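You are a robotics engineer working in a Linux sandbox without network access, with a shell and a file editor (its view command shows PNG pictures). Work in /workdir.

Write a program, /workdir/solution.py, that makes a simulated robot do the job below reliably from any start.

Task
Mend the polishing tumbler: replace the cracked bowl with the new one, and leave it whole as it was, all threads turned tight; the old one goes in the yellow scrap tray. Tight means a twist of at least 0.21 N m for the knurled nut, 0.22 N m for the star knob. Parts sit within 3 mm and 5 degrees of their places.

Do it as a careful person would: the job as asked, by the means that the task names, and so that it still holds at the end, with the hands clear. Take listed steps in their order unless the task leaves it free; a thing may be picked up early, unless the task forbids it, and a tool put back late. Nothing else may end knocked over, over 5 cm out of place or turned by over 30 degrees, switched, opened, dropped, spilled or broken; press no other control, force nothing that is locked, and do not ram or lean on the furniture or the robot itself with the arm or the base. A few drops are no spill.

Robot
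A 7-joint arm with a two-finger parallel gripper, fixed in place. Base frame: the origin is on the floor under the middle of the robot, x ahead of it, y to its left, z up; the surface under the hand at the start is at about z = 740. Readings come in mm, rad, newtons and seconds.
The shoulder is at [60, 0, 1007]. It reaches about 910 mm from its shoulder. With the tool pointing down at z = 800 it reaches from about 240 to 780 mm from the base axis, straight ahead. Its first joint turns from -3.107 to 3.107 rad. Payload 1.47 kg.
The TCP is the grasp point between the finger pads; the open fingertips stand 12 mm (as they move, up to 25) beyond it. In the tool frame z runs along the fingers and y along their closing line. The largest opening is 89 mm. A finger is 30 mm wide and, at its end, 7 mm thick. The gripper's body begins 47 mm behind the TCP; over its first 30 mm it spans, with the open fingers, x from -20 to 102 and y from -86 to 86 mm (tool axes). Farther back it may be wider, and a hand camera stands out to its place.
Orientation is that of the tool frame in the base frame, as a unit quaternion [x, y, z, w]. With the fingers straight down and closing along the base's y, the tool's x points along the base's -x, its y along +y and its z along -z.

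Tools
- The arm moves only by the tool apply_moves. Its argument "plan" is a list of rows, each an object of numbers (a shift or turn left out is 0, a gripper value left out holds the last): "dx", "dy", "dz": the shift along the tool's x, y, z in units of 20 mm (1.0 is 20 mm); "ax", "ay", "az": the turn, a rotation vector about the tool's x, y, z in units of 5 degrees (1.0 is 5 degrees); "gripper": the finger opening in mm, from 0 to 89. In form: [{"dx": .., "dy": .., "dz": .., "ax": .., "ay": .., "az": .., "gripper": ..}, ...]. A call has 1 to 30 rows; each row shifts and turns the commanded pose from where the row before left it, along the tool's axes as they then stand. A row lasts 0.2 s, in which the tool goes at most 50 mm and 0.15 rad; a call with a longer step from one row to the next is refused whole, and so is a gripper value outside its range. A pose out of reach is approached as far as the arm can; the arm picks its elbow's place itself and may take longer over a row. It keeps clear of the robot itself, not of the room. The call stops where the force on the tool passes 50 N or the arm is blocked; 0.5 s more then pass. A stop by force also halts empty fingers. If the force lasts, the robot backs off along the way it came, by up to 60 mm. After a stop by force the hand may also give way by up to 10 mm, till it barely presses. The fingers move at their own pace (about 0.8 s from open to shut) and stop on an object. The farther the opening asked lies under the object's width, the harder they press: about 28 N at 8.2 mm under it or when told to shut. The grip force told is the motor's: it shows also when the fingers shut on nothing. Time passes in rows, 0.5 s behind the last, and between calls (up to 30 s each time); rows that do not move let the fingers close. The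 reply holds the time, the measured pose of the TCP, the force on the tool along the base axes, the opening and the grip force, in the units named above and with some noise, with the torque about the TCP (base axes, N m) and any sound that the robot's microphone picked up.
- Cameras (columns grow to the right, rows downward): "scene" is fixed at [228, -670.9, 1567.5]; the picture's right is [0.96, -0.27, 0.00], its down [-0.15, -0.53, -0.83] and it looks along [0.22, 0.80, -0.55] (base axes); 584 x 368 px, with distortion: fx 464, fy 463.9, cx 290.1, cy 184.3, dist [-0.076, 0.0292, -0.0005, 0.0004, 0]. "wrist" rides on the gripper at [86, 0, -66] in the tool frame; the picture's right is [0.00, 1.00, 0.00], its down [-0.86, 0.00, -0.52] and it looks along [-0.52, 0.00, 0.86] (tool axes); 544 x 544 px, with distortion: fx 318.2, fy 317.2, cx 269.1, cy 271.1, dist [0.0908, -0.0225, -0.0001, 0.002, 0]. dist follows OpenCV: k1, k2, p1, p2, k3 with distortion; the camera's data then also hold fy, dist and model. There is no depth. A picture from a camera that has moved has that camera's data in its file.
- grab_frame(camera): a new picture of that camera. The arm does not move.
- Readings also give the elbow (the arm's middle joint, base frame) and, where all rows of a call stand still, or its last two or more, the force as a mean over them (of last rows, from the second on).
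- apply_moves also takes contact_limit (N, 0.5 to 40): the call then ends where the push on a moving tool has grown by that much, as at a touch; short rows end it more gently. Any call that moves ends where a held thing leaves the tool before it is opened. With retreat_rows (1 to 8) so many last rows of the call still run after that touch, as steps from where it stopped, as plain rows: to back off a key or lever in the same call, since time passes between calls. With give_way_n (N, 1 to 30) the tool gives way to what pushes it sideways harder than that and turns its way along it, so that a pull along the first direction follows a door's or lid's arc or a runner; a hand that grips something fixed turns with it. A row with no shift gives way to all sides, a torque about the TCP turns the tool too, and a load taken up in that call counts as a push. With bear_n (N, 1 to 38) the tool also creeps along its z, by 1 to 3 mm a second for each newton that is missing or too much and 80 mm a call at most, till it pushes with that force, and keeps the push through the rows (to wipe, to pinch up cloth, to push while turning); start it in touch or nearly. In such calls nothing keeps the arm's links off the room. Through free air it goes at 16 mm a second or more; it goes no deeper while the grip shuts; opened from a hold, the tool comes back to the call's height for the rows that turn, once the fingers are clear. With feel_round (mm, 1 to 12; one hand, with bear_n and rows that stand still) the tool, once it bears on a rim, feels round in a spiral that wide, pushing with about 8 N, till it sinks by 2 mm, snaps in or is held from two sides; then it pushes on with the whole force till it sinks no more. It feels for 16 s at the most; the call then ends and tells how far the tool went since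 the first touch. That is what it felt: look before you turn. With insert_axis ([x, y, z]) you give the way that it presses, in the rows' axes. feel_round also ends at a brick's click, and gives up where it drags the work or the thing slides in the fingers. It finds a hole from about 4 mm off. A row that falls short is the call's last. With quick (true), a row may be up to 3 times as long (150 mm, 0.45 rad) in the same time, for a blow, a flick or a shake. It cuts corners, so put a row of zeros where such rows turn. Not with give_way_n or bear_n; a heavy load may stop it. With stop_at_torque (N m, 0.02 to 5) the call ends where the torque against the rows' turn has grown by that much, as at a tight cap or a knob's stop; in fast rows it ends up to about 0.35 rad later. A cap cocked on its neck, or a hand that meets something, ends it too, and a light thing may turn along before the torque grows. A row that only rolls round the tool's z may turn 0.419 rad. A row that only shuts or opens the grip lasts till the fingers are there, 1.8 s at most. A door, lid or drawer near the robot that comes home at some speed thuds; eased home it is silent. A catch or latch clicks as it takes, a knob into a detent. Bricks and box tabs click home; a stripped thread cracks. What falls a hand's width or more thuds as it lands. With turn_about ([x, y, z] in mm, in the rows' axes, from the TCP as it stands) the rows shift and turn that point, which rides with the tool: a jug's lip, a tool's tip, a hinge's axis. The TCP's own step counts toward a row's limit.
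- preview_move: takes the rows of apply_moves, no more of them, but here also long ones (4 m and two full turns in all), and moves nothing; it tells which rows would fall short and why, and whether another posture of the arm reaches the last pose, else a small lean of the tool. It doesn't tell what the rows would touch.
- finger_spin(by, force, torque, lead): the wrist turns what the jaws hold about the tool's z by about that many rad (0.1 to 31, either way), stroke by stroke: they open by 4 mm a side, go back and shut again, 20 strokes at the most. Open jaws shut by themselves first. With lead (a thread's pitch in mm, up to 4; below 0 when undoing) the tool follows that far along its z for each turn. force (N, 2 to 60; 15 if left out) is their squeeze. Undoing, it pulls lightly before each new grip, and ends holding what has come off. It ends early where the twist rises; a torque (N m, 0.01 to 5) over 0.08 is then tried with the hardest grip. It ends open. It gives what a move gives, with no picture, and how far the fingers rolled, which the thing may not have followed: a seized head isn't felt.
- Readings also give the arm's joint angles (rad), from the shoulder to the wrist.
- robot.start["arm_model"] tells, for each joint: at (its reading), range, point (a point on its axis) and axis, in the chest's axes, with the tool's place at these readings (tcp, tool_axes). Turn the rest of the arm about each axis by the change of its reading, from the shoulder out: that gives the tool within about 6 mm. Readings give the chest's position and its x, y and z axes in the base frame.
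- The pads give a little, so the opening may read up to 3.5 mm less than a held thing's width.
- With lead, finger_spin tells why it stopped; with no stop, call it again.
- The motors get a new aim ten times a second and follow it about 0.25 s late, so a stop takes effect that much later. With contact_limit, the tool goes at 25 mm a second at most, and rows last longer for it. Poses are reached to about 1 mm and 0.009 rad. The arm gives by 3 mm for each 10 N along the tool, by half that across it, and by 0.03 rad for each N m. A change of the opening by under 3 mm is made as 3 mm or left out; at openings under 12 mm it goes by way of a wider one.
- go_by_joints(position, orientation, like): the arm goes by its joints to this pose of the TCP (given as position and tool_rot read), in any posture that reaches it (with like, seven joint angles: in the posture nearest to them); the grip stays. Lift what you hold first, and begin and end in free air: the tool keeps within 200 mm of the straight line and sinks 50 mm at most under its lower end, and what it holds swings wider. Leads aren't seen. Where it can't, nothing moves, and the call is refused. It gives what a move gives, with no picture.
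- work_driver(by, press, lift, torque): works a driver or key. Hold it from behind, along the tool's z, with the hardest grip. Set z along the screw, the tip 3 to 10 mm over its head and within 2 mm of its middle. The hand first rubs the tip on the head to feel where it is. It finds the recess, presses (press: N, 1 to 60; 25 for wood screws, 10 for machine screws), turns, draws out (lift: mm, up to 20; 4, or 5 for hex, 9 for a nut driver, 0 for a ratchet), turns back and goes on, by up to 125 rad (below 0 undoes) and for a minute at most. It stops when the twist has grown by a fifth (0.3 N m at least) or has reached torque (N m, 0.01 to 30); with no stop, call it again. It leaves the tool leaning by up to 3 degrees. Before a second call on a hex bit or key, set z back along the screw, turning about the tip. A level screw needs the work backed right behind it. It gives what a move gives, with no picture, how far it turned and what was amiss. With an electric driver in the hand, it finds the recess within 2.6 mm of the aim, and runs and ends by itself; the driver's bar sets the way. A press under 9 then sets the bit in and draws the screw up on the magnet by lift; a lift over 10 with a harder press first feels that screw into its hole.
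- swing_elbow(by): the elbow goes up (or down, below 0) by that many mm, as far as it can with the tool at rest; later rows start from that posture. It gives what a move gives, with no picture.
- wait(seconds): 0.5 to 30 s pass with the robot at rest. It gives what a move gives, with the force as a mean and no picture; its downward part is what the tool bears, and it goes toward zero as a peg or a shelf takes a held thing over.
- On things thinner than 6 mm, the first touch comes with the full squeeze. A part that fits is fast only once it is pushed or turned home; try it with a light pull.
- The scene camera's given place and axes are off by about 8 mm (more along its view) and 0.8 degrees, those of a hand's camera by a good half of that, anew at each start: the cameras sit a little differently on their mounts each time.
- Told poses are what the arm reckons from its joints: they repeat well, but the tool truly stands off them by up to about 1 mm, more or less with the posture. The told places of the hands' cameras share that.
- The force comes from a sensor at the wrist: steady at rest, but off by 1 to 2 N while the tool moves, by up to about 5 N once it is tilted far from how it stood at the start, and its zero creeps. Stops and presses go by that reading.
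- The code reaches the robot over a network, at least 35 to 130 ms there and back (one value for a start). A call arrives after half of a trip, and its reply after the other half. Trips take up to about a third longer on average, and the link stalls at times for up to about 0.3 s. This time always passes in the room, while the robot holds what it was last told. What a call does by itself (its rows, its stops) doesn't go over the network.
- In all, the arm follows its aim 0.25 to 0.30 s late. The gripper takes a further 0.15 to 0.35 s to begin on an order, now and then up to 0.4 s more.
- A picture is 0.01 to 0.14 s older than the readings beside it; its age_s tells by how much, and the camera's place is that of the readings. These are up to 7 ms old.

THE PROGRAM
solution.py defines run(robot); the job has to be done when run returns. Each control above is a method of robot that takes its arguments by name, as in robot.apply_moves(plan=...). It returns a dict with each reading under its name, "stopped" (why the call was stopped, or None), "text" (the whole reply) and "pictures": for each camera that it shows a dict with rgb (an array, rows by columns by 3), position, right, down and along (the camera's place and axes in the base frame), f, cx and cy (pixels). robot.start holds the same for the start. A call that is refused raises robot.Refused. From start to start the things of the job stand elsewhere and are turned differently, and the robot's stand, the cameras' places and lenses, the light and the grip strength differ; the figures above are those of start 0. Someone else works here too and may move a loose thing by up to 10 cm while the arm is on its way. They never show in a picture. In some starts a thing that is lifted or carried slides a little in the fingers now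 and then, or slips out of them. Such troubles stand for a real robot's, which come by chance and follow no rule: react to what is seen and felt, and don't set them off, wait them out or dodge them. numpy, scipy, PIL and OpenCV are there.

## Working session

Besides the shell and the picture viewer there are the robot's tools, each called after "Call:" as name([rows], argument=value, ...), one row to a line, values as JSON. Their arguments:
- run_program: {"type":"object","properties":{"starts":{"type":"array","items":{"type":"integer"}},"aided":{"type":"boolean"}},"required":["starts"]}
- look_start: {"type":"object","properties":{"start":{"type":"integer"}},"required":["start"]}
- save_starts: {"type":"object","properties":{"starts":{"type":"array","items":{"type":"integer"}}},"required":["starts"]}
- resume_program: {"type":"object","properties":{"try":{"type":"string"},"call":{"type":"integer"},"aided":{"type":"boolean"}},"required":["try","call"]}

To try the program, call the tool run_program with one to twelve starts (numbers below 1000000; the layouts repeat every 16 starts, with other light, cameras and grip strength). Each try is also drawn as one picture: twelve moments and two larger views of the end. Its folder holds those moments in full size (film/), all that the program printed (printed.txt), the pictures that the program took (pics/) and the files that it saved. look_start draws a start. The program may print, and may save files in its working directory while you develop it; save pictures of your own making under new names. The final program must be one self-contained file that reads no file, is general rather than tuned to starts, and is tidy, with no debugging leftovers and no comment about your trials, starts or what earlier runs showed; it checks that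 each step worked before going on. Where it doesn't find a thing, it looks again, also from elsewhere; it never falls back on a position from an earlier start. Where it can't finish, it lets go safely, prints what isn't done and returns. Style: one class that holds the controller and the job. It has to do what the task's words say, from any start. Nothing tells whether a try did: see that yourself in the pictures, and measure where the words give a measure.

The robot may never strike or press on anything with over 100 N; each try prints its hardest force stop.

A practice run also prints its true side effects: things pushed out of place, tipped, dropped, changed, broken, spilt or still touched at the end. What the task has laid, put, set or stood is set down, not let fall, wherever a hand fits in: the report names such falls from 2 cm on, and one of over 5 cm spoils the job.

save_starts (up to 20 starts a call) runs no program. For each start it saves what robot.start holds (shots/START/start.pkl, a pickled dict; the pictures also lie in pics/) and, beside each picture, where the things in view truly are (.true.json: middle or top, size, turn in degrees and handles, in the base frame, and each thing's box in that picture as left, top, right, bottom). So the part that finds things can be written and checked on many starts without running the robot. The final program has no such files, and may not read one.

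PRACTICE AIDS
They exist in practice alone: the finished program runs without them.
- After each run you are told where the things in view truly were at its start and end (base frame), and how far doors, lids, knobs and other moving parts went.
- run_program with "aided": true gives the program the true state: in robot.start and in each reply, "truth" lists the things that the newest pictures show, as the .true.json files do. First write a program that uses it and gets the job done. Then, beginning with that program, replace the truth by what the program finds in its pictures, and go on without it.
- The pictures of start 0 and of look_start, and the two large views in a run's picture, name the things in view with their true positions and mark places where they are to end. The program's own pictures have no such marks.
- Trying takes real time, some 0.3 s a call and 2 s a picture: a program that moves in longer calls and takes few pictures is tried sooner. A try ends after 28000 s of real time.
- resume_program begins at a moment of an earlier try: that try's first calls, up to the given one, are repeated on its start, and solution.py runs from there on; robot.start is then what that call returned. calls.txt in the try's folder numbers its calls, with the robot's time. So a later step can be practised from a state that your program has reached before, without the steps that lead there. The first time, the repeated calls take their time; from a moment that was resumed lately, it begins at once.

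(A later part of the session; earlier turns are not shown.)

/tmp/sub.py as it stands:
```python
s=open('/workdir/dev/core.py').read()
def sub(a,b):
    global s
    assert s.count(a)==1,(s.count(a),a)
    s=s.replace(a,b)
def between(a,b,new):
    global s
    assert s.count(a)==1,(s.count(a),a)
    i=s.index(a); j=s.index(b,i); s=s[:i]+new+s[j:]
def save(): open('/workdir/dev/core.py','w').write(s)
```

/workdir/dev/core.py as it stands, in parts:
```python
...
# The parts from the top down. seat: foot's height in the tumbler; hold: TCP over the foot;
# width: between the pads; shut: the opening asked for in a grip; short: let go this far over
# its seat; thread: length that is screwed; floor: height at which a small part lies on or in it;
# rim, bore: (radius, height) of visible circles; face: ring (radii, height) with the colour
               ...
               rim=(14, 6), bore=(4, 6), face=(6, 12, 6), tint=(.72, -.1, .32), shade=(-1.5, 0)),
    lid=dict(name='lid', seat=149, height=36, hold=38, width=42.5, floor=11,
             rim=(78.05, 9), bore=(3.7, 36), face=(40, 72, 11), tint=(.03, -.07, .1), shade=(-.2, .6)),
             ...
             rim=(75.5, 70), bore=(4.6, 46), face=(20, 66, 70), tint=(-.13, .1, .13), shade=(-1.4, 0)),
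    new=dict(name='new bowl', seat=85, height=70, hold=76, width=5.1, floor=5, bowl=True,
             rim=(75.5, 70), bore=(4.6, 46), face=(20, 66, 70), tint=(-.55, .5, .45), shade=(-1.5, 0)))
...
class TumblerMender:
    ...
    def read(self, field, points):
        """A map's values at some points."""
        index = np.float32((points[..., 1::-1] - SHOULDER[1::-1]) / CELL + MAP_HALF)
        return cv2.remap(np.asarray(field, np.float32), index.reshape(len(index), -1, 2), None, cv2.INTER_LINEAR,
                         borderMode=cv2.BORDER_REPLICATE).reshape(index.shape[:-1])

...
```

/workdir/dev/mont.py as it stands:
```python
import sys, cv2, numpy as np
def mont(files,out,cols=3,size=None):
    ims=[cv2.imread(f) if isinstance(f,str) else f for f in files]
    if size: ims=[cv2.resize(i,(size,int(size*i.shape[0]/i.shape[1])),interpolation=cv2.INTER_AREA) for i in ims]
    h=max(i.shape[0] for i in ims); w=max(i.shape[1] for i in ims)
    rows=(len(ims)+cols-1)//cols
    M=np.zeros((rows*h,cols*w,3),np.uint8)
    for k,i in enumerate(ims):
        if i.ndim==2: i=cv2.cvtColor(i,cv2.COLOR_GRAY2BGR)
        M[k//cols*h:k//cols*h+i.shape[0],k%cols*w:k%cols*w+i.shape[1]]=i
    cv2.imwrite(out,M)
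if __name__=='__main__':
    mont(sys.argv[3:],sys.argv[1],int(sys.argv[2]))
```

Call:
run_program(starts=[200,201,202,203,204,205], aided=true)

```text
start 200: the program ran to its end; ended at 52 s after 40 calls; force stops 0; side effects: none; picture: runs/064_start200/film.png
truly, at the start (base frame, mm): tumbler base middle [422.0, 303.0, 843.0], turned -108.0 degrees; new bowl middle [510.0, 531.0, 775.0], turned -91.0 degrees; tumbler lid middle [422.0, 303.0, 907.0], turned -108.0 degrees; red fibre washer middle [422.0, 303.0, 928.0], turned -108.0 degrees; star knob middle [422.0, 303.0, 941.0], turned -108.0 degrees; cracked bowl middle [422.0, 303.0, 860.0], turned -108.0 degrees; yellow scrap tray top [548.0, 95.0, 744.0], turned 90.0 degrees; ribbed washer rest middle [388.0, 110.0, 746.0], turned -90.0 degrees; yellow scrap tray middle [548.0, 95.0, 752.0], turned -90.0 degrees
truly, at the end (base frame, mm): tumbler base middle [422.0, 302.0, 843.0], turned -119.0 degrees; new bowl middle [510.0, 531.0, 775.0], turned -91.0 degrees; tumbler lid middle [422.0, 302.0, 907.0], turned -119.0 degrees; red fibre washer middle [422.0, 302.0, 928.0], turned -119.0 degrees; star knob middle [422.0, 302.0, 941.0], turned -119.0 degrees; cracked bowl middle [422.0, 302.0, 860.0], turned -119.0 degrees; yellow scrap tray top [548.0, 95.0, 744.0], turned 90.0 degrees; ribbed washer rest middle [388.0, 110.0, 746.0], turned -90.0 degrees; yellow scrap tray middle [548.0, 95.0, 752.0], turned -90.0 degrees; tumbler leaflet middle [822.0, 290.0, 873.0], turned -72.0 degrees
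1,0/0.36 1,0/0.43 0,1/0.81 0,4/0.67 0,8/0.6 1,11/0.68
t 52.1 calls 40

start 201: the program ran to its end; ended at 58 s after 47 calls; force stops 0; side effects: none; picture: runs/064_start201/film.png
truly, at the start (base frame, mm): tumbler base middle [517.0, 417.0, 843.0], turned -108.0 degrees; new bowl middle [424.0, 630.0, 775.0], turned -121.0 degrees; tumbler lid middle [517.0, 417.0, 907.0], turned -108.0 degrees; red fibre washer middle [517.0, 417.0, 928.0], turned -108.0 degrees; star knob middle [517.0, 417.0, 941.0], turned -108.0 degrees; cracked bowl middle [517.0, 417.0, 860.0], turned -108.0 degrees; yellow scrap tray top [517.0, 202.0, 744.0], turned 90.0 degrees; ribbed washer rest middle [338.0, 210.0, 746.0], turned -90.0 degrees
truly, at the end (base frame, mm): tumbler base middle [516.0, 417.0, 843.0], turned -121.0 degrees; new bowl middle [424.0, 630.0, 775.0], turned -121.0 degrees; tumbler lid middle [516.0, 417.0, 907.0], turned -121.0 degrees; red fibre washer middle [516.0, 417.0, 928.0], turned -121.0 degrees; star knob middle [516.0, 417.0, 941.0], turned -121.0 degrees; cracked bowl middle [516.0, 417.0, 860.0], turned -121.0 degrees; yellow scrap tray top [517.0, 202.0, 744.0], turned 90.0 degrees; tumbler leaflet middle [783.0, 350.0, 873.0], turned -91.0 degrees; yellow scrap tray middle [517.0, 202.0, 752.0], turned -90.0 degrees; ribbed washer rest middle [338.0, 210.0, 746.0], turned -90.0 degrees
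0,0/0.39 0,0/0.25 0,0/0.59 0,2/0.77 1,2/0.61 0,3/0.57 0,3/0.48 0,3/0.39 0,3/0.23 0,3/0.56 0,5/0.57 0,9/0.6 0,12/0.65
t 58.1 calls 47

start 202: the program ran to its end; ended at 57 s after 44 calls; force stops 0; side effects: none; picture: runs/064_start202/film.png
truly, at the start (base frame, mm): tumbler base middle [458.0, 453.0, 843.0], turned -88.0 degrees; new bowl middle [502.0, 686.0, 775.0], turned -76.0 degrees; tumbler lid middle [458.0, 453.0, 907.0], turned -88.0 degrees; red fibre washer middle [458.0, 453.0, 928.0], turned -88.0 degrees; star knob middle [458.0, 453.0, 941.0], turned -88.0 degrees; cracked bowl middle [458.0, 453.0, 860.0], turned -88.0 degrees; yellow scrap tray top [537.0, 254.0, 744.0], turned 93.0 degrees; ribbed washer rest middle [388.0, 260.0, 746.0], turned -90.0 degrees; yellow scrap tray middle [537.0, 254.0, 752.0], turned -87.0 degrees
truly, at the end (base frame, mm): tumbler base middle [457.0, 453.0, 843.0], turned -99.0 degrees; new bowl middle [502.0, 686.0, 775.0], turned -76.0 degrees; tumbler lid middle [457.0, 453.0, 907.0], turned -99.0 degrees; red fibre washer middle [457.0, 453.0, 928.0], turned -99.0 degrees; star knob middle [457.0, 453.0, 941.0], turned -99.0 degrees; cracked bowl middle [457.0, 453.0, 860.0], turned -99.0 degrees; yellow scrap tray top [537.0, 254.0, 744.0], turned 93.0 degrees; ribbed washer rest middle [388.0, 260.0, 746.0], turned -90.0 degrees; yellow scrap tray middle [537.0, 254.0, 752.0], turned -87.0 degrees; tumbler leaflet middle [848.0, 448.0, 873.0], turned -86.0 degrees
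0,2/0.85 0,5/0.65 0,5/0.54 0,5/0.47 0,5/0.39 0,5/0.29 0,5/0.44 0,5/0.72 0,8/0.72 1,11/0.56
t 56.5 calls 44

start 203: the program ran to its end; ended at 57 s after 45 calls; force stops 0; side effects: none; picture: runs/064_start203/film.png
truly, at the start (base frame, mm): tumbler base middle [361.0, 514.0, 843.0], turned -52.0 degrees; new bowl middle [481.0, 738.0, 775.0], turned -75.0 degrees; tumbler lid middle [361.0, 514.0, 907.0], turned -52.0 degrees; red fibre washer middle [361.0, 514.0, 928.0], turned -52.0 degrees; star knob middle [361.0, 514.0, 941.0], turned -52.0 degrees; cracked bowl middle [361.0, 514.0, 860.0], turned -52.0 degrees; yellow scrap tray top [498.0, 295.0, 744.0], turned 90.0 degrees
truly, at the end (base frame, mm): tumbler base middle [360.0, 513.0, 843.0], turned -64.0 degrees; new bowl middle [481.0, 738.0, 775.0], turned -75.0 degrees; tumbler lid middle [360.0, 513.0, 907.0], turned -64.0 degrees; red fibre washer middle [360.0, 513.0, 928.0], turned -64.0 degrees; star knob middle [360.0, 513.0, 941.0], turned -64.0 degrees; cracked bowl middle [360.0, 513.0, 860.0], turned -64.0 degrees; yellow scrap tray top [498.0, 295.0, 744.0], turned 90.0 degrees; ribbed washer rest middle [338.0, 310.0, 746.0], turned -90.0 degrees; yellow scrap tray middle [498.0, 295.0, 752.0], turned -90.0 degrees; tumbler leaflet middle [771.0, 589.0, 873.0], turned -76.0 degrees
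1,0/0.52 1,0/0.63 0,1/0.57 0,1/0.49 0,1/0.37 0,1/0.31 0,1/0.18 0,1/0.63 0,5/0.59 1,8/0.55 1,12/0.51
t 56.4 calls 45

start 204: the program ran to its end; ended at 59 s after 48 calls; force stops 0; side effects: none; picture: runs/064_start204/film.png
truly, at the start (base frame, mm): tumbler base middle [332.0, 422.0, 843.0], turned -78.0 degrees; new bowl middle [399.0, 629.0, 775.0], turned -81.0 degrees; tumbler lid middle [332.0, 422.0, 907.0], turned -78.0 degrees; red fibre washer middle [332.0, 422.0, 928.0], turned -78.0 degrees; star knob middle [332.0, 422.0, 941.0], turned -78.0 degrees; cracked bowl middle [332.0, 422.0, 860.0], turned -78.0 degrees; yellow scrap tray top [448.0, 195.0, 744.0], turned 90.0 degrees; yellow scrap tray middle [448.0, 195.0, 752.0], turned -90.0 degrees; ribbed washer rest middle [288.0, 210.0, 746.0], turned -90.0 degrees
truly, at the end (base frame, mm): tumbler base middle [331.0, 421.0, 843.0], turned -85.0 degrees; new bowl middle [399.0, 629.0, 775.0], turned -81.0 degrees; tumbler lid middle [331.0, 421.0, 907.0], turned -85.0 degrees; red fibre washer middle [331.0, 421.0, 928.0], turned -85.0 degrees; star knob middle [331.0, 421.0, 941.0], turned -85.0 degrees; cracked bowl middle [331.0, 421.0, 860.0], turned -85.0 degrees; yellow scrap tray top [448.0, 195.0, 744.0], turned 90.0 degrees; ribbed washer rest middle [288.0, 210.0, 746.0], turned -90.0 degrees; yellow scrap tray middle [448.0, 195.0, 752.0], turned -90.0 degrees; tumbler leaflet middle [720.0, 407.0, 873.0], turned -101.0 degrees
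0,1/0.68 0,1/0.52 0,1/0.44 0,1/0.35 0,1/0.28 0,1/0.45 0,2/0.65 0,5/0.82 0,7/0.64 0,7/0.52 0,7/0.3 0,7/0.35 0,7/0.26 0,7/0.49
t 59.5 calls 48

start 205: the program ran to its end; ended at 61 s after 48 calls; force stops 0; side effects: none; picture: runs/064_start205/film.png
truly, at the start (base frame, mm): tumbler base middle [329.0, 477.0, 843.0], turned -82.0 degrees; new bowl middle [454.0, 664.0, 775.0], turned -84.0 degrees; tumbler lid middle [329.0, 477.0, 907.0], turned -82.0 degrees; red fibre washer middle [329.0, 477.0, 928.0], turned -82.0 degrees; star knob middle [329.0, 477.0, 941.0], turned -82.0 degrees; cracked bowl middle [329.0, 477.0, 860.0], turned -82.0 degrees; yellow scrap tray top [428.0, 262.0, 744.0], turned 90.0 degrees; ribbed washer rest middle [288.0, 260.0, 746.0], turned -90.0 degrees
truly, at the end (base frame, mm): tumbler base middle [328.0, 475.0, 843.0], turned -89.0 degrees; new bowl middle [454.0, 664.0, 775.0], turned -84.0 degrees; tumbler lid middle [328.0, 475.0, 907.0], turned -89.0 degrees; red fibre washer middle [328.0, 475.0, 928.0], turned -89.0 degrees; star knob middle [328.0, 475.0, 941.0], turned -89.0 degrees; cracked bowl middle [328.0, 475.0, 860.0], turned -89.0 degrees; yellow scrap tray top [428.0, 262.0, 744.0], turned 90.0 degrees; ribbed washer rest middle [288.0, 260.0, 746.0], turned -90.0 degrees; yellow scrap tray middle [428.0, 262.0, 752.0], turned -90.0 degrees; tumbler leaflet middle [736.0, 449.0, 873.0], turned -76.0 degrees
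1,0/0.45 1,0/0.75 0,3/0.64 0,3/0.52 0,3/0.47 0,3/0.37 0,3/0.28 0,3/0.39 0,3/0.47 0,7/0.63 0,7/0.58 0,7/0.48 0,7/0.42 0,7/0.3
t 61.4 calls 48
```

```bash
cd /workdir/dev; cat > /tmp/e4.py <<'E'
exec(open('/tmp/sub.py').read())
sub("hold=38, width=42.5, floor=11,","hold=38, width=42.5, floor=11, short=-2,")
sub("    new=dict(name='new bowl', seat=85, height=70, hold=76, width=5.1, floor=5, bowl=True,","    new=dict(name='new bowl', seat=85, height=70, hold=76, width=5.1, floor=5, bowl=True, short=-2,")
sub('''# width: between the pads; shut: the opening asked for in a grip; short: let go this far over
# its seat; thread''','''# width: between the pads; shut: the opening asked for in a grip; short: lowered to this far over
# its seat; thread''')
save()
E
python3 /tmp/e4.py; awk 'length>120' core.py; python3 -m pyflakes core.py 2>/dev/null; grep -n "truth\|open(\|trial\|debug\|TODO" core.py; sed -n 39,75p core.py; cp core.py core_v9.py; cp core.py ../solution.py; python3 -m py_compile ../solution.py && echo ok
```

```text
TRAY_FLOOR = BENCH + 4
REST_TOP = BENCH + 13
STUD_TOP = BENCH + 206
PLATE_RADIUS = 50.0         # of the plate that the bowl stands on
BOSS = 22.0                 # radius of the lid's handle
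CRUISE = STUD_TOP + 50      # TCP height at which small parts clear the tumbler
SAG = 30.0                  # lid and bowls are carried this far over the stud: they may slide in the fingers
HOVER = 80.0                # over a place on the bench; below this the hand feels its way
RIM_GRIP = 73.0             # a bowl is held by its wall, this far from its axis
TROUGH_GRIP = 48.0          # in a bowl, the fingertips fit up to this far from its axis
TROUGH_RANGE = 730.0        # from the shoulder to the farthest bowl that the hand gets into

# The parts from the top down. seat: foot's height in the tumbler; hold: TCP over the foot;
# width: between the pads; shut: the opening asked for in a grip; short: lowered to this far over
# its seat; thread: length that is screwed; floor: height at which a small part lies on or in it;
# rim, bore: (radius, height) of visible circles; face: ring (radii, height) with the colour
# tint (log red/green, log blue/green, tolerance) and shade (log brightness), against the bench.
PARTS = dict(
    knob=dict(name='star knob', seat=191, height=20, hold=26.5, width=37.5, thread=6.2,
              rim=(17.5, 20), bore=(3.3, 20), face=(5, 13, 20), tint=(0, .03, .08), shade=(-1.7, -.45)),
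    fibre=dict(name='fibre washer', seat=185, height=6, hold=25.6, width=27.5,
               rim=(14, 6), bore=(4, 6), face=(6, 12, 6), tint=(.72, -.1, .32), shade=(-1.5, 0)),
    lid=dict(name='lid', seat=149, height=36, hold=38, width=42.5, floor=11, short=-2,
             rim=(78.05, 9), bore=(3.7, 36), face=(40, 72, 11), tint=(.03, -.07, .1), shade=(-.2, .6)),
    nut=dict(name='knurled nut', seat=144, height=16, hold=26.5, width=27.2, thread=6.5,
             rim=(13.5, 16), bore=(4.2, 16), face=(6, 11, 16), tint=(.23, -.78, .34), shade=(-1.7, .5)),
    steel=dict(name='steel washer', seat=139, height=5, hold=25.6, width=28.9,
               rim=(14.5, 5), bore=(5.2, 5), face=(7, 13, 5), tint=(0, .04, .08), shade=(-.6, .7)),
    cushion=dict(name='rubber cushion', seat=131, height=8, hold=26.5, width=35.7, shut=30, short=6,
                 rim=(18, 8), bore=(4.6, 8), face=(7, 16, 8), tint=(0, .03, .08), shade=(-1.9, -.55)),
    old=dict(name='cracked bowl', seat=85, height=70, hold=76, width=5.1, floor=5, bowl=True,
             rim=(75.5, 70), bore=(4.6, 46), face=(20, 66, 70), tint=(-.13, .1, .13), shade=(-1.4, 0)),
    new=dict(name='new bowl', seat=85, height=70, hold=76, width=5.1, floor=5, bowl=True, short=-2,
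             rim=(75.5, 70), bore=(4.6, 46), face=(20, 66, 70), tint=(-.55, .5, .45), shade=(-1.5, 0)))
TRAY = dict(size=(200, 200), z=BENCH + 24, tint=(.17, -.9, .37), shade=(-1.0, .3))
REST = dict(size=(140, 44), z=BENCH + 6, tint=(.27, -.3, .2), shade=(-1.1, -.1))
REST_SLOTS = (-48, 0, 48)
ok
```

Call:
run_program(starts=[210,211,212,213,214,215,216,217,218,219])

```text
start 210: the program ran to its end; ended at 772 s after 320 calls; force stops 0; side effects: none; picture: runs/065_start210/film.png
truly, at the start (base frame, mm): tumbler base middle [482.0, 486.0, 843.0], turned -91.0 degrees; new bowl middle [441.0, 677.0, 775.0], turned -95.0 degrees; tumbler lid middle [482.0, 486.0, 907.0], turned -91.0 degrees; red fibre washer middle [482.0, 486.0, 928.0], turned -91.0 degrees; star knob middle [482.0, 486.0, 941.0], turned -91.0 degrees; cracked bowl middle [482.0, 486.0, 860.0], turned -91.0 degrees; yellow scrap tray top [541.0, 258.0, 744.0], turned 83.0 degrees
truly, at the end (base frame, mm): tumbler base middle [482.0, 486.0, 843.0], turned -91.0 degrees; tumbler lid middle [482.0, 486.0, 907.0], turned -91.0 degrees; red fibre washer middle [482.0, 486.0, 928.0], turned -90.0 degrees; star knob middle [482.0, 486.0, 941.0], turned -9.0 degrees; cracked bowl middle [543.0, 259.0, 779.0], turned -30.0 degrees; yellow scrap tray top [541.0, 258.0, 744.0], turned 83.0 degrees; yellow scrap tray middle [541.0, 258.0, 752.0], turned -97.0 degrees; ribbed washer rest middle [387.0, 260.0, 746.0], turned -90.0 degrees; tumbler leaflet middle [839.0, 500.0, 873.0], turned -99.0 degrees
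The tumbler is mended.

start 211: the program ran to its end; ended at 753 s after 328 calls; force stops 0; side effects: none; picture: runs/065_start211/film.png
truly, at the start (base frame, mm): tumbler base middle [368.0, 365.0, 843.0], turned -108.0 degrees; new bowl middle [345.0, 557.0, 775.0], turned -88.0 degrees; tumbler lid middle [368.0, 365.0, 907.0], turned -108.0 degrees; red fibre washer middle [368.0, 365.0, 928.0], turned -108.0 degrees; star knob middle [368.0, 365.0, 941.0], turned -108.0 degrees; cracked bowl middle [368.0, 365.0, 860.0], turned -108.0 degrees; yellow scrap tray top [505.0, 155.0, 744.0], turned 91.0 degrees; ribbed washer rest middle [338.0, 160.0, 746.0], turned -90.0 degrees
truly, at the end (base frame, mm): tumbler base middle [368.0, 365.0, 843.0], turned -108.0 degrees; new bowl middle [368.0, 365.0, 860.0], turned 176.0 degrees; tumbler lid middle [368.0, 366.0, 907.0], turned -109.0 degrees; red fibre washer middle [368.0, 365.0, 928.0], turned -110.0 degrees; star knob middle [368.0, 365.0, 941.0], turned -30.0 degrees; cracked bowl middle [508.0, 155.0, 779.0], turned -58.0 degrees; yellow scrap tray top [505.0, 155.0, 744.0], turned 91.0 degrees; ribbed washer rest middle [338.0, 160.0, 746.0], turned -90.0 degrees; yellow scrap tray middle [505.0, 155.0, 752.0], turned -89.0 degrees
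The tumbler is mended.

start 212: the program ran to its end; ended at 841 s after 401 calls; force stops 0; side effects: none; picture: runs/065_start212/film.png
truly, at the start (base frame, mm): tumbler base middle [489.0, 317.0, 843.0], turned -71.0 degrees; new bowl middle [500.0, 550.0, 775.0], turned -80.0 degrees; tumbler lid middle [489.0, 317.0, 907.0], turned -71.0 degrees; red fibre washer middle [489.0, 317.0, 928.0], turned -71.0 degrees; star knob middle [489.0, 317.0, 941.0], turned -71.0 degrees; cracked bowl middle [489.0, 317.0, 860.0], turned -71.0 degrees; yellow scrap tray top [580.0, 108.0, 744.0], turned 90.0 degrees
truly, at the end (base frame, mm): tumbler base middle [491.0, 314.0, 843.0], turned -70.0 degrees; new bowl middle [490.0, 313.0, 860.0], turned -178.0 degrees; tumbler lid middle [490.0, 314.0, 907.0], turned -50.0 degrees; red fibre washer middle [491.0, 313.0, 928.0], turned -70.0 degrees; star knob middle [491.0, 314.0, 941.0], turned 42.0 degrees; cracked bowl middle [583.0, 106.0, 779.0], turned -14.0 degrees; yellow scrap tray top [580.0, 108.0, 744.0], turned 90.0 degrees; ribbed washer rest middle [437.0, 110.0, 746.0], turned -90.0 degrees; yellow scrap tray middle [580.0, 108.0, 752.0], turned -90.0 degrees; tumbler leaflet middle [857.0, 415.0, 873.0], turned -80.0 degrees
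the steel washer slipped from the fingers; trying again
the steel washer lies in the bowl; stripping the stud to get at it
the steel washer slipped from the fingers; trying again
The tumbler is mended.

start 213: the program ran to its end; ended at 755 s after 322 calls; force stops 0; side effects: none; picture: runs/065_start213/film.png
truly, at the start (base frame, mm): tumbler base middle [467.0, 520.0, 843.0], turned -106.0 degrees; new bowl middle [451.0, 723.0, 775.0], turned -78.0 degrees; tumbler lid middle [467.0, 520.0, 907.0], turned -106.0 degrees; red fibre washer middle [467.0, 520.0, 928.0], turned -106.0 degrees; star knob middle [467.0, 520.0, 941.0], turned -106.0 degrees; cracked bowl middle [467.0, 520.0, 860.0], turned -106.0 degrees; yellow scrap tray top [552.0, 305.0, 744.0], turned 88.0 degrees
truly, at the end (base frame, mm): tumbler base middle [467.0, 520.0, 843.0], turned -106.0 degrees; new bowl middle [468.0, 520.0, 860.0], turned -69.0 degrees; tumbler lid middle [468.0, 520.0, 907.0], turned -106.0 degrees; red fibre washer middle [467.0, 520.0, 928.0], turned -107.0 degrees; star knob middle [467.0, 520.0, 941.0], turned -24.0 degrees; cracked bowl middle [556.0, 305.0, 779.0], turned -44.0 degrees; yellow scrap tray top [552.0, 305.0, 744.0], turned 88.0 degrees; ribbed washer rest middle [388.0, 310.0, 746.0], turned -90.0 degrees; yellow scrap tray middle [552.0, 305.0, 752.0], turned -92.0 degrees; tumbler leaflet middle [827.0, 603.0, 873.0], turned -106.0 degrees
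The tumbler is mended.

start 214: the program ran to its end; ended at 959 s after 472 calls; force stops 0; side effects: none; picture: runs/065_start214/film.png
truly, at the start (base frame, mm): tumbler base middle [486.0, 372.0, 843.0], turned -89.0 degrees; new bowl middle [444.0, 569.0, 775.0], turned -90.0 degrees; tumbler lid middle [486.0, 372.0, 907.0], turned -89.0 degrees; red fibre washer middle [486.0, 372.0, 928.0], turned -89.0 degrees; star knob middle [486.0, 372.0, 941.0], turned -89.0 degrees; cracked bowl middle [486.0, 372.0, 860.0], turned -89.0 degrees; yellow scrap tray top [535.0, 166.0, 744.0], turned 92.0 degrees
truly, at the end (base frame, mm): tumbler base middle [486.0, 372.0, 843.0], turned -89.0 degrees; new bowl middle [486.0, 372.0, 860.0], turned 171.0 degrees; tumbler lid middle [486.0, 372.0, 907.0], turned -16.0 degrees; red fibre washer middle [486.0, 373.0, 928.0], turned -93.0 degrees; star knob middle [486.0, 372.0, 941.0], turned -13.0 degrees; cracked bowl middle [535.0, 167.0, 779.0], turned -27.0 degrees; yellow scrap tray top [535.0, 166.0, 744.0], turned 92.0 degrees; yellow scrap tray middle [535.0, 166.0, 752.0], turned -88.0 degrees; tumbler leaflet middle [784.0, 438.0, 873.0], turned -85.0 degrees; ribbed washer rest middle [340.0, 160.0, 746.0], turned -91.0 degrees
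the steel washer slipped from the fingers; trying again
the steel washer lies in the bowl; stripping the stud to get at it
the steel washer was missed; trying again
The tumbler is mended.

start 215: the program ran to its end; ended at 1481 s after 799 calls; force stops 0; side effects: none; picture: runs/065_start215/film.png
truly, at the start (base frame, mm): tumbler base middle [418.0, 422.0, 843.0], turned -113.0 degrees; new bowl middle [371.0, 622.0, 775.0], turned -80.0 degrees; tumbler lid middle [418.0, 422.0, 907.0], turned -113.0 degrees; red fibre washer middle [418.0, 422.0, 928.0], turned -113.0 degrees; star knob middle [418.0, 422.0, 941.0], turned -113.0 degrees; cracked bowl middle [418.0, 422.0, 860.0], turned -113.0 degrees; yellow scrap tray top [498.0, 195.0, 744.0], turned 90.0 degrees
truly, at the end (base frame, mm): tumbler base middle [418.0, 423.0, 843.0], turned -113.0 degrees; new bowl middle [350.0, 588.0, 775.0], turned 129.0 degrees; rubber cushion middle [339.0, 161.0, 757.0], turned 95.0 degrees; thick steel washer middle [339.0, 209.0, 755.0], turned -119.0 degrees; tumbler lid middle [531.0, 588.0, 758.0], turned -97.0 degrees; red fibre washer middle [435.0, 231.0, 758.0], turned 150.0 degrees; knurled nut middle [583.0, 426.0, 748.0], turned -11.0 degrees; star knob middle [559.0, 473.0, 750.0], turned 54.0 degrees; cracked bowl middle [541.0, 278.0, 779.0], turned -26.0 degrees; yellow scrap tray top [521.0, 277.0, 744.0], turned 138.0 degrees
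the fibre washer slipped from the fingers; trying again
the hand was stopped on its way to the fibre washer; trying again
the fibre washer was missed; trying again
the fibre washer was missed; trying again
the fibre washer is out of reach; stripping the stud to get at it
the fibre washer was missed; trying again
the fibre washer was missed; trying again
the fibre washer was missed; trying again
the fibre washer was missed; trying again
the fibre washer cannot be found; trying again
the fibre washer cannot be found; trying again
the fibre washer cannot be found; trying again
the fibre washer cannot be found; trying again
what looked like the fibre washer is something else; trying again
the fibre washer cannot be found; trying again
the fibre washer cannot be found; trying again
the fibre washer cannot be found; trying again
the fibre washer cannot be found; trying again
the fibre washer cannot be found; trying again
the fibre washer cannot be found; trying again
Stopped: the fibre washer could not be moved. Not done: fit the new bowl, fit the rubber cushion, fit the steel washer, fit the knurled nut, fit the lid, fit the fibre washer, fit the star knob.

start 216: the program ran to its end; ended at 807 s after 365 calls; force stops 0; side effects: none; picture: runs/065_start216/film.png
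truly, at the start (base frame, mm): tumbler base middle [422.0, 303.0, 843.0], turned -108.0 degrees; new bowl middle [511.0, 531.0, 775.0], turned -91.0 degrees; tumbler lid middle [422.0, 303.0, 907.0], turned -108.0 degrees; red fibre washer middle [422.0, 303.0, 928.0], turned -108.0 degrees; star knob middle [422.0, 303.0, 941.0], turned -108.0 degrees; cracked bowl middle [422.0, 303.0, 860.0], turned -108.0 degrees; yellow scrap tray top [548.0, 95.0, 744.0], turned 90.0 degrees; yellow scrap tray middle [548.0, 95.0, 752.0], turned -90.0 degrees; ribbed washer rest middle [388.0, 110.0, 746.0], turned -90.0 degrees
truly, at the end (base frame, mm): tumbler base middle [422.0, 303.0, 843.0], turned -109.0 degrees; new bowl middle [422.0, 303.0, 860.0], turned 175.0 degrees; tumbler lid middle [423.0, 303.0, 907.0], turned -100.0 degrees; red fibre washer middle [422.0, 303.0, 928.0], turned -108.0 degrees; star knob middle [422.0, 303.0, 941.0], turned -137.0 degrees; cracked bowl middle [550.0, 95.0, 779.0], turned -58.0 degrees; ribbed washer rest middle [388.0, 110.0, 746.0], turned -90.0 degrees; yellow scrap tray middle [548.0, 95.0, 752.0], turned -90.0 degrees
the knurled nut slipped from the fingers; trying again
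The tumbler is mended.

start 217: the program ran to its end; ended at 757 s after 336 calls; force stops 0; side effects: none; picture: runs/065_start217/film.png
truly, at the start (base frame, mm): tumbler base middle [517.0, 417.0, 843.0], turned -108.0 degrees; new bowl middle [424.0, 630.0, 775.0], turned -121.0 degrees; tumbler lid middle [517.0, 417.0, 907.0], turned -108.0 degrees; red fibre washer middle [517.0, 417.0, 928.0], turned -108.0 degrees; star knob middle [517.0, 417.0, 941.0], turned -108.0 degrees; cracked bowl middle [517.0, 417.0, 860.0], turned -108.0 degrees; yellow scrap tray top [517.0, 202.0, 744.0], turned 90.0 degrees; ribbed washer rest middle [338.0, 210.0, 746.0], turned -90.0 degrees
truly, at the end (base frame, mm): tumbler base middle [517.0, 418.0, 843.0], turned -108.0 degrees; new bowl middle [517.0, 417.0, 860.0], turned 154.0 degrees; tumbler lid middle [517.0, 417.0, 907.0], turned -143.0 degrees; red fibre washer middle [517.0, 417.0, 928.0], turned -112.0 degrees; star knob middle [517.0, 418.0, 941.0], turned -19.0 degrees; cracked bowl middle [518.0, 205.0, 779.0], turned -44.0 degrees; yellow scrap tray top [517.0, 202.0, 744.0], turned 90.0 degrees; tumbler leaflet middle [783.0, 350.0, 873.0], turned -91.0 degrees; yellow scrap tray middle [517.0, 202.0, 752.0], turned -90.0 degrees; ribbed washer rest middle [338.0, 210.0, 746.0], turned -90.0 degrees
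The tumbler is mended.

start 218: the program ran to its end; ended at 738 s after 319 calls; force stops 0; side effects: none; picture: runs/065_start218/film.png
truly, at the start (base frame, mm): tumbler base middle [458.0, 453.0, 843.0], turned -88.0 degrees; new bowl middle [502.0, 686.0, 775.0], turned -76.0 degrees; tumbler lid middle [458.0, 453.0, 907.0], turned -88.0 degrees; red fibre washer middle [458.0, 453.0, 928.0], turned -88.0 degrees; star knob middle [458.0, 453.0, 941.0], turned -88.0 degrees; cracked bowl middle [458.0, 453.0, 860.0], turned -88.0 degrees; yellow scrap tray top [537.0, 254.0, 744.0], turned 93.0 degrees; ribbed washer rest middle [388.0, 260.0, 746.0], turned -90.0 degrees; yellow scrap tray middle [537.0, 254.0, 752.0], turned -87.0 degrees
truly, at the end (base frame, mm): tumbler base middle [458.0, 453.0, 843.0], turned -88.0 degrees; new bowl middle [458.0, 453.0, 860.0], turned -111.0 degrees; tumbler lid middle [459.0, 453.0, 907.0], turned -93.0 degrees; red fibre washer middle [458.0, 454.0, 928.0], turned -87.0 degrees; star knob middle [458.0, 453.0, 941.0], turned -6.0 degrees; cracked bowl middle [539.0, 256.0, 779.0], turned -26.0 degrees; yellow scrap tray top [537.0, 254.0, 744.0], turned 93.0 degrees; ribbed washer rest middle [388.0, 260.0, 746.0], turned -90.0 degrees; yellow scrap tray middle [537.0, 254.0, 752.0], turned -87.0 degrees
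The tumbler is mended.

start 219: the program ran to its end; ended at 741 s after 323 calls; force stops 0; side effects: none; picture: runs/065_start219/film.png
truly, at the start (base frame, mm): tumbler base middle [361.0, 514.0, 843.0], turned -52.0 degrees; new bowl middle [481.0, 738.0, 775.0], turned -75.0 degrees; tumbler lid middle [361.0, 514.0, 907.0], turned -52.0 degrees; red fibre washer middle [361.0, 514.0, 928.0], turned -52.0 degrees; star knob middle [361.0, 514.0, 941.0], turned -52.0 degrees; cracked bowl middle [361.0, 514.0, 860.0], turned -52.0 degrees; yellow scrap tray top [498.0, 295.0, 744.0], turned 90.0 degrees; ribbed washer rest middle [338.0, 310.0, 746.0], turned -90.0 degrees
truly, at the end (base frame, mm): tumbler base middle [361.0, 514.0, 843.0], turned -52.0 degrees; new bowl middle [361.0, 514.0, 860.0], turned -76.0 degrees; tumbler lid middle [361.0, 514.0, 907.0], turned -52.0 degrees; red fibre washer middle [361.0, 514.0, 928.0], turned -51.0 degrees; star knob middle [361.0, 514.0, 941.0], turned 38.0 degrees; cracked bowl middle [498.0, 296.0, 779.0], turned 5.0 degrees; yellow scrap tray top [498.0, 295.0, 744.0], turned 90.0 degrees; ribbed washer rest middle [338.0, 310.0, 746.0], turned -90.0 degrees; yellow scrap tray middle [498.0, 295.0, 752.0], turned -90.0 degrees
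The tumbler is mended.
```

```bash
cd /workdir/runs/065_start215; cat > /tmp/pv.py <<'E'
import glob,cv2,sys
sys.path.insert(0,'/workdir/dev')
from mont import mont
def table(run):
    d=f'/workdir/runs/{run}/'
    calls=[l.split() for l in open(d+'calls.txt')]
    g=[int(c[0]) for c in calls if c[-1].startswith('grab')]
    fs=sorted(glob.glob(d+'pics/*_wrist.png'),key=lambda f:int(f.split('/')[-1].split('_')[0]))[-len(g):]
    return dict(zip(g,fs))
if __name__=='__main__':
    d=table(sys.argv[1])
    if len(sys.argv)==2: print(list(d)); sys.exit()
    s=float(sys.argv[3]); ims=[]
    for k in sys.argv[4:]:
        im=cv2.resize(cv2.imread(d[int(k)]),None,fx=s,fy=s,interpolation=cv2.INTER_AREA); cv2.putText(im,k,(4,18),0,.6,(0,255,255),2); ims.append(im)
    mont(ims,'/tmp/a.png',int(sys.argv[2]))
E
python3 /tmp/pv.py 065_start215
```

```text
[5, 7, 9, 11, 13, 15, 17, 19, 21, 27, 47, 55, 63, 71, 79, 87, 105, 113, 121, 129, 137, 146, 154, 162, 165, 172, 180, 183, 190, 196, 199, 206, 212, 215, 222, 255, 262, 280, 283, 293, 296, 299, 302, 313, 316, 319, 322, 334, 337, 340, 343, 355, 358, 361, 364, 368, 376, 384, 402, 407, 412, 420, 428, 436, 444, 452, 460, 469, 472, 475, 487, 490, 493, 505, 508, 511, 524, 527, 530, 545, 548, 551, 554, 557, 560, 562, 564, 568, 571, 574, 577, 580, 583, 585, 587, 591, 594, 597, 600, 603, 606, 608, 610, 614, 617, 620, 623, 626, 629, 631, 633, 637, 640, 643, 646, 649, 652, 654, 656, 659, 663, 666, 669, 672, 675, 678, 680, 682, 686, 689, 692, 695, 698, 701, 703, 705, 709, 712, 715, 718, 721, 724, 726, 728, 732, 735, 738, 741, 744, 747, 749, 751, 755, 758, 761, 764, 767, 770, 772, 774, 778, 781, 784, 787, 790, 793, 795, 797]
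```

View /workdir/runs/065_start215/film.png

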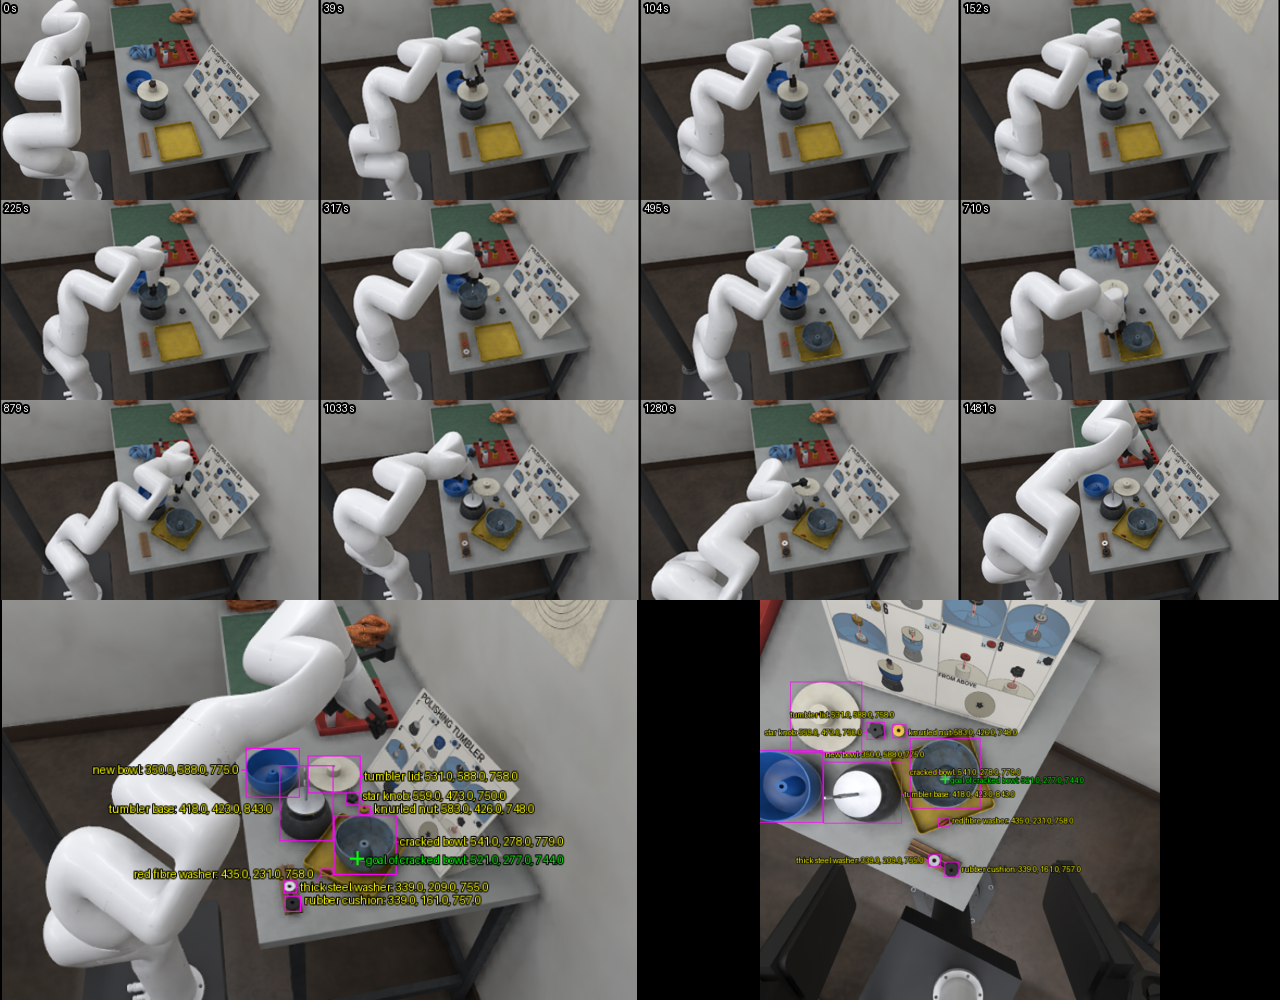

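```bash
cd /workdir; python3 /tmp/pv.py 065_start215 4 0.55 280 299 302 319 322 340 343 361; sed -n 283,365p runs/065_start215/calls.txt | awk '{printf "%s:%s:%s ", $1,$2,substr($4,1,2)}'
```

```text
283:639.8:gr 284:640.7:ap 285:641.5:go 286:645.2:ap 287:646.6:ap 288:647.4:ap 289:650.9:ap 290:652.5:ap 291:654.1:ap 292:655.9:ap 293:655.9:gr 294:656.8:ap 295:657.6:ap 296:657.6:gr 297:658.8:ap 298:659.5:ap 299:659.6:gr 300:661.2:ap 301:662.0:ap 302:662.1:gr 303:664.1:ap 304:666.2:ap 305:672.5:ap 306:673.3:ap 307:674.1:go 308:677.5:ap 309:679.3:ap 310:680.0:ap 311:683.8:ap 312:685.4:ap 313:685.5:gr 314:686.3:ap 315:687.1:ap 316:687.1:gr 317:688.9:ap 318:689.7:ap 319:689.7:gr 320:690.8:ap 321:691.6:ap 322:691.6:gr 323:693.4:ap 324:697.9:ap 325:704.3:ap 326:705.1:ap 327:705.9:go 328:709.6:ap 329:711.0:ap 330:712.4:ap 331:713.2:ap 332:717.2:ap 333:718.6:ap 334:718.7:gr 335:719.5:ap 336:720.3:ap 337:720.4:gr 338:722.1:ap 339:722.9:ap 340:722.9:gr 341:724.0:ap 342:724.8:ap 343:724.8:gr 344:726.7:ap 345:732.2:ap 346:738.6:ap 347:739.4:ap 348:740.3:go 349:744.0:ap 350:749.6:ap 351:751.5:ap 352:752.3:ap 353:756.7:ap 354:758.3:ap 355:758.4:gr 356:759.2:ap 357:760.0:ap 358:760.0:gr 359:761.8:ap 360:762.6:ap 361:762.6:gr 362:763.7:ap 363:764.5:ap 364:764.5:gr 365:766.7:ap 
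```

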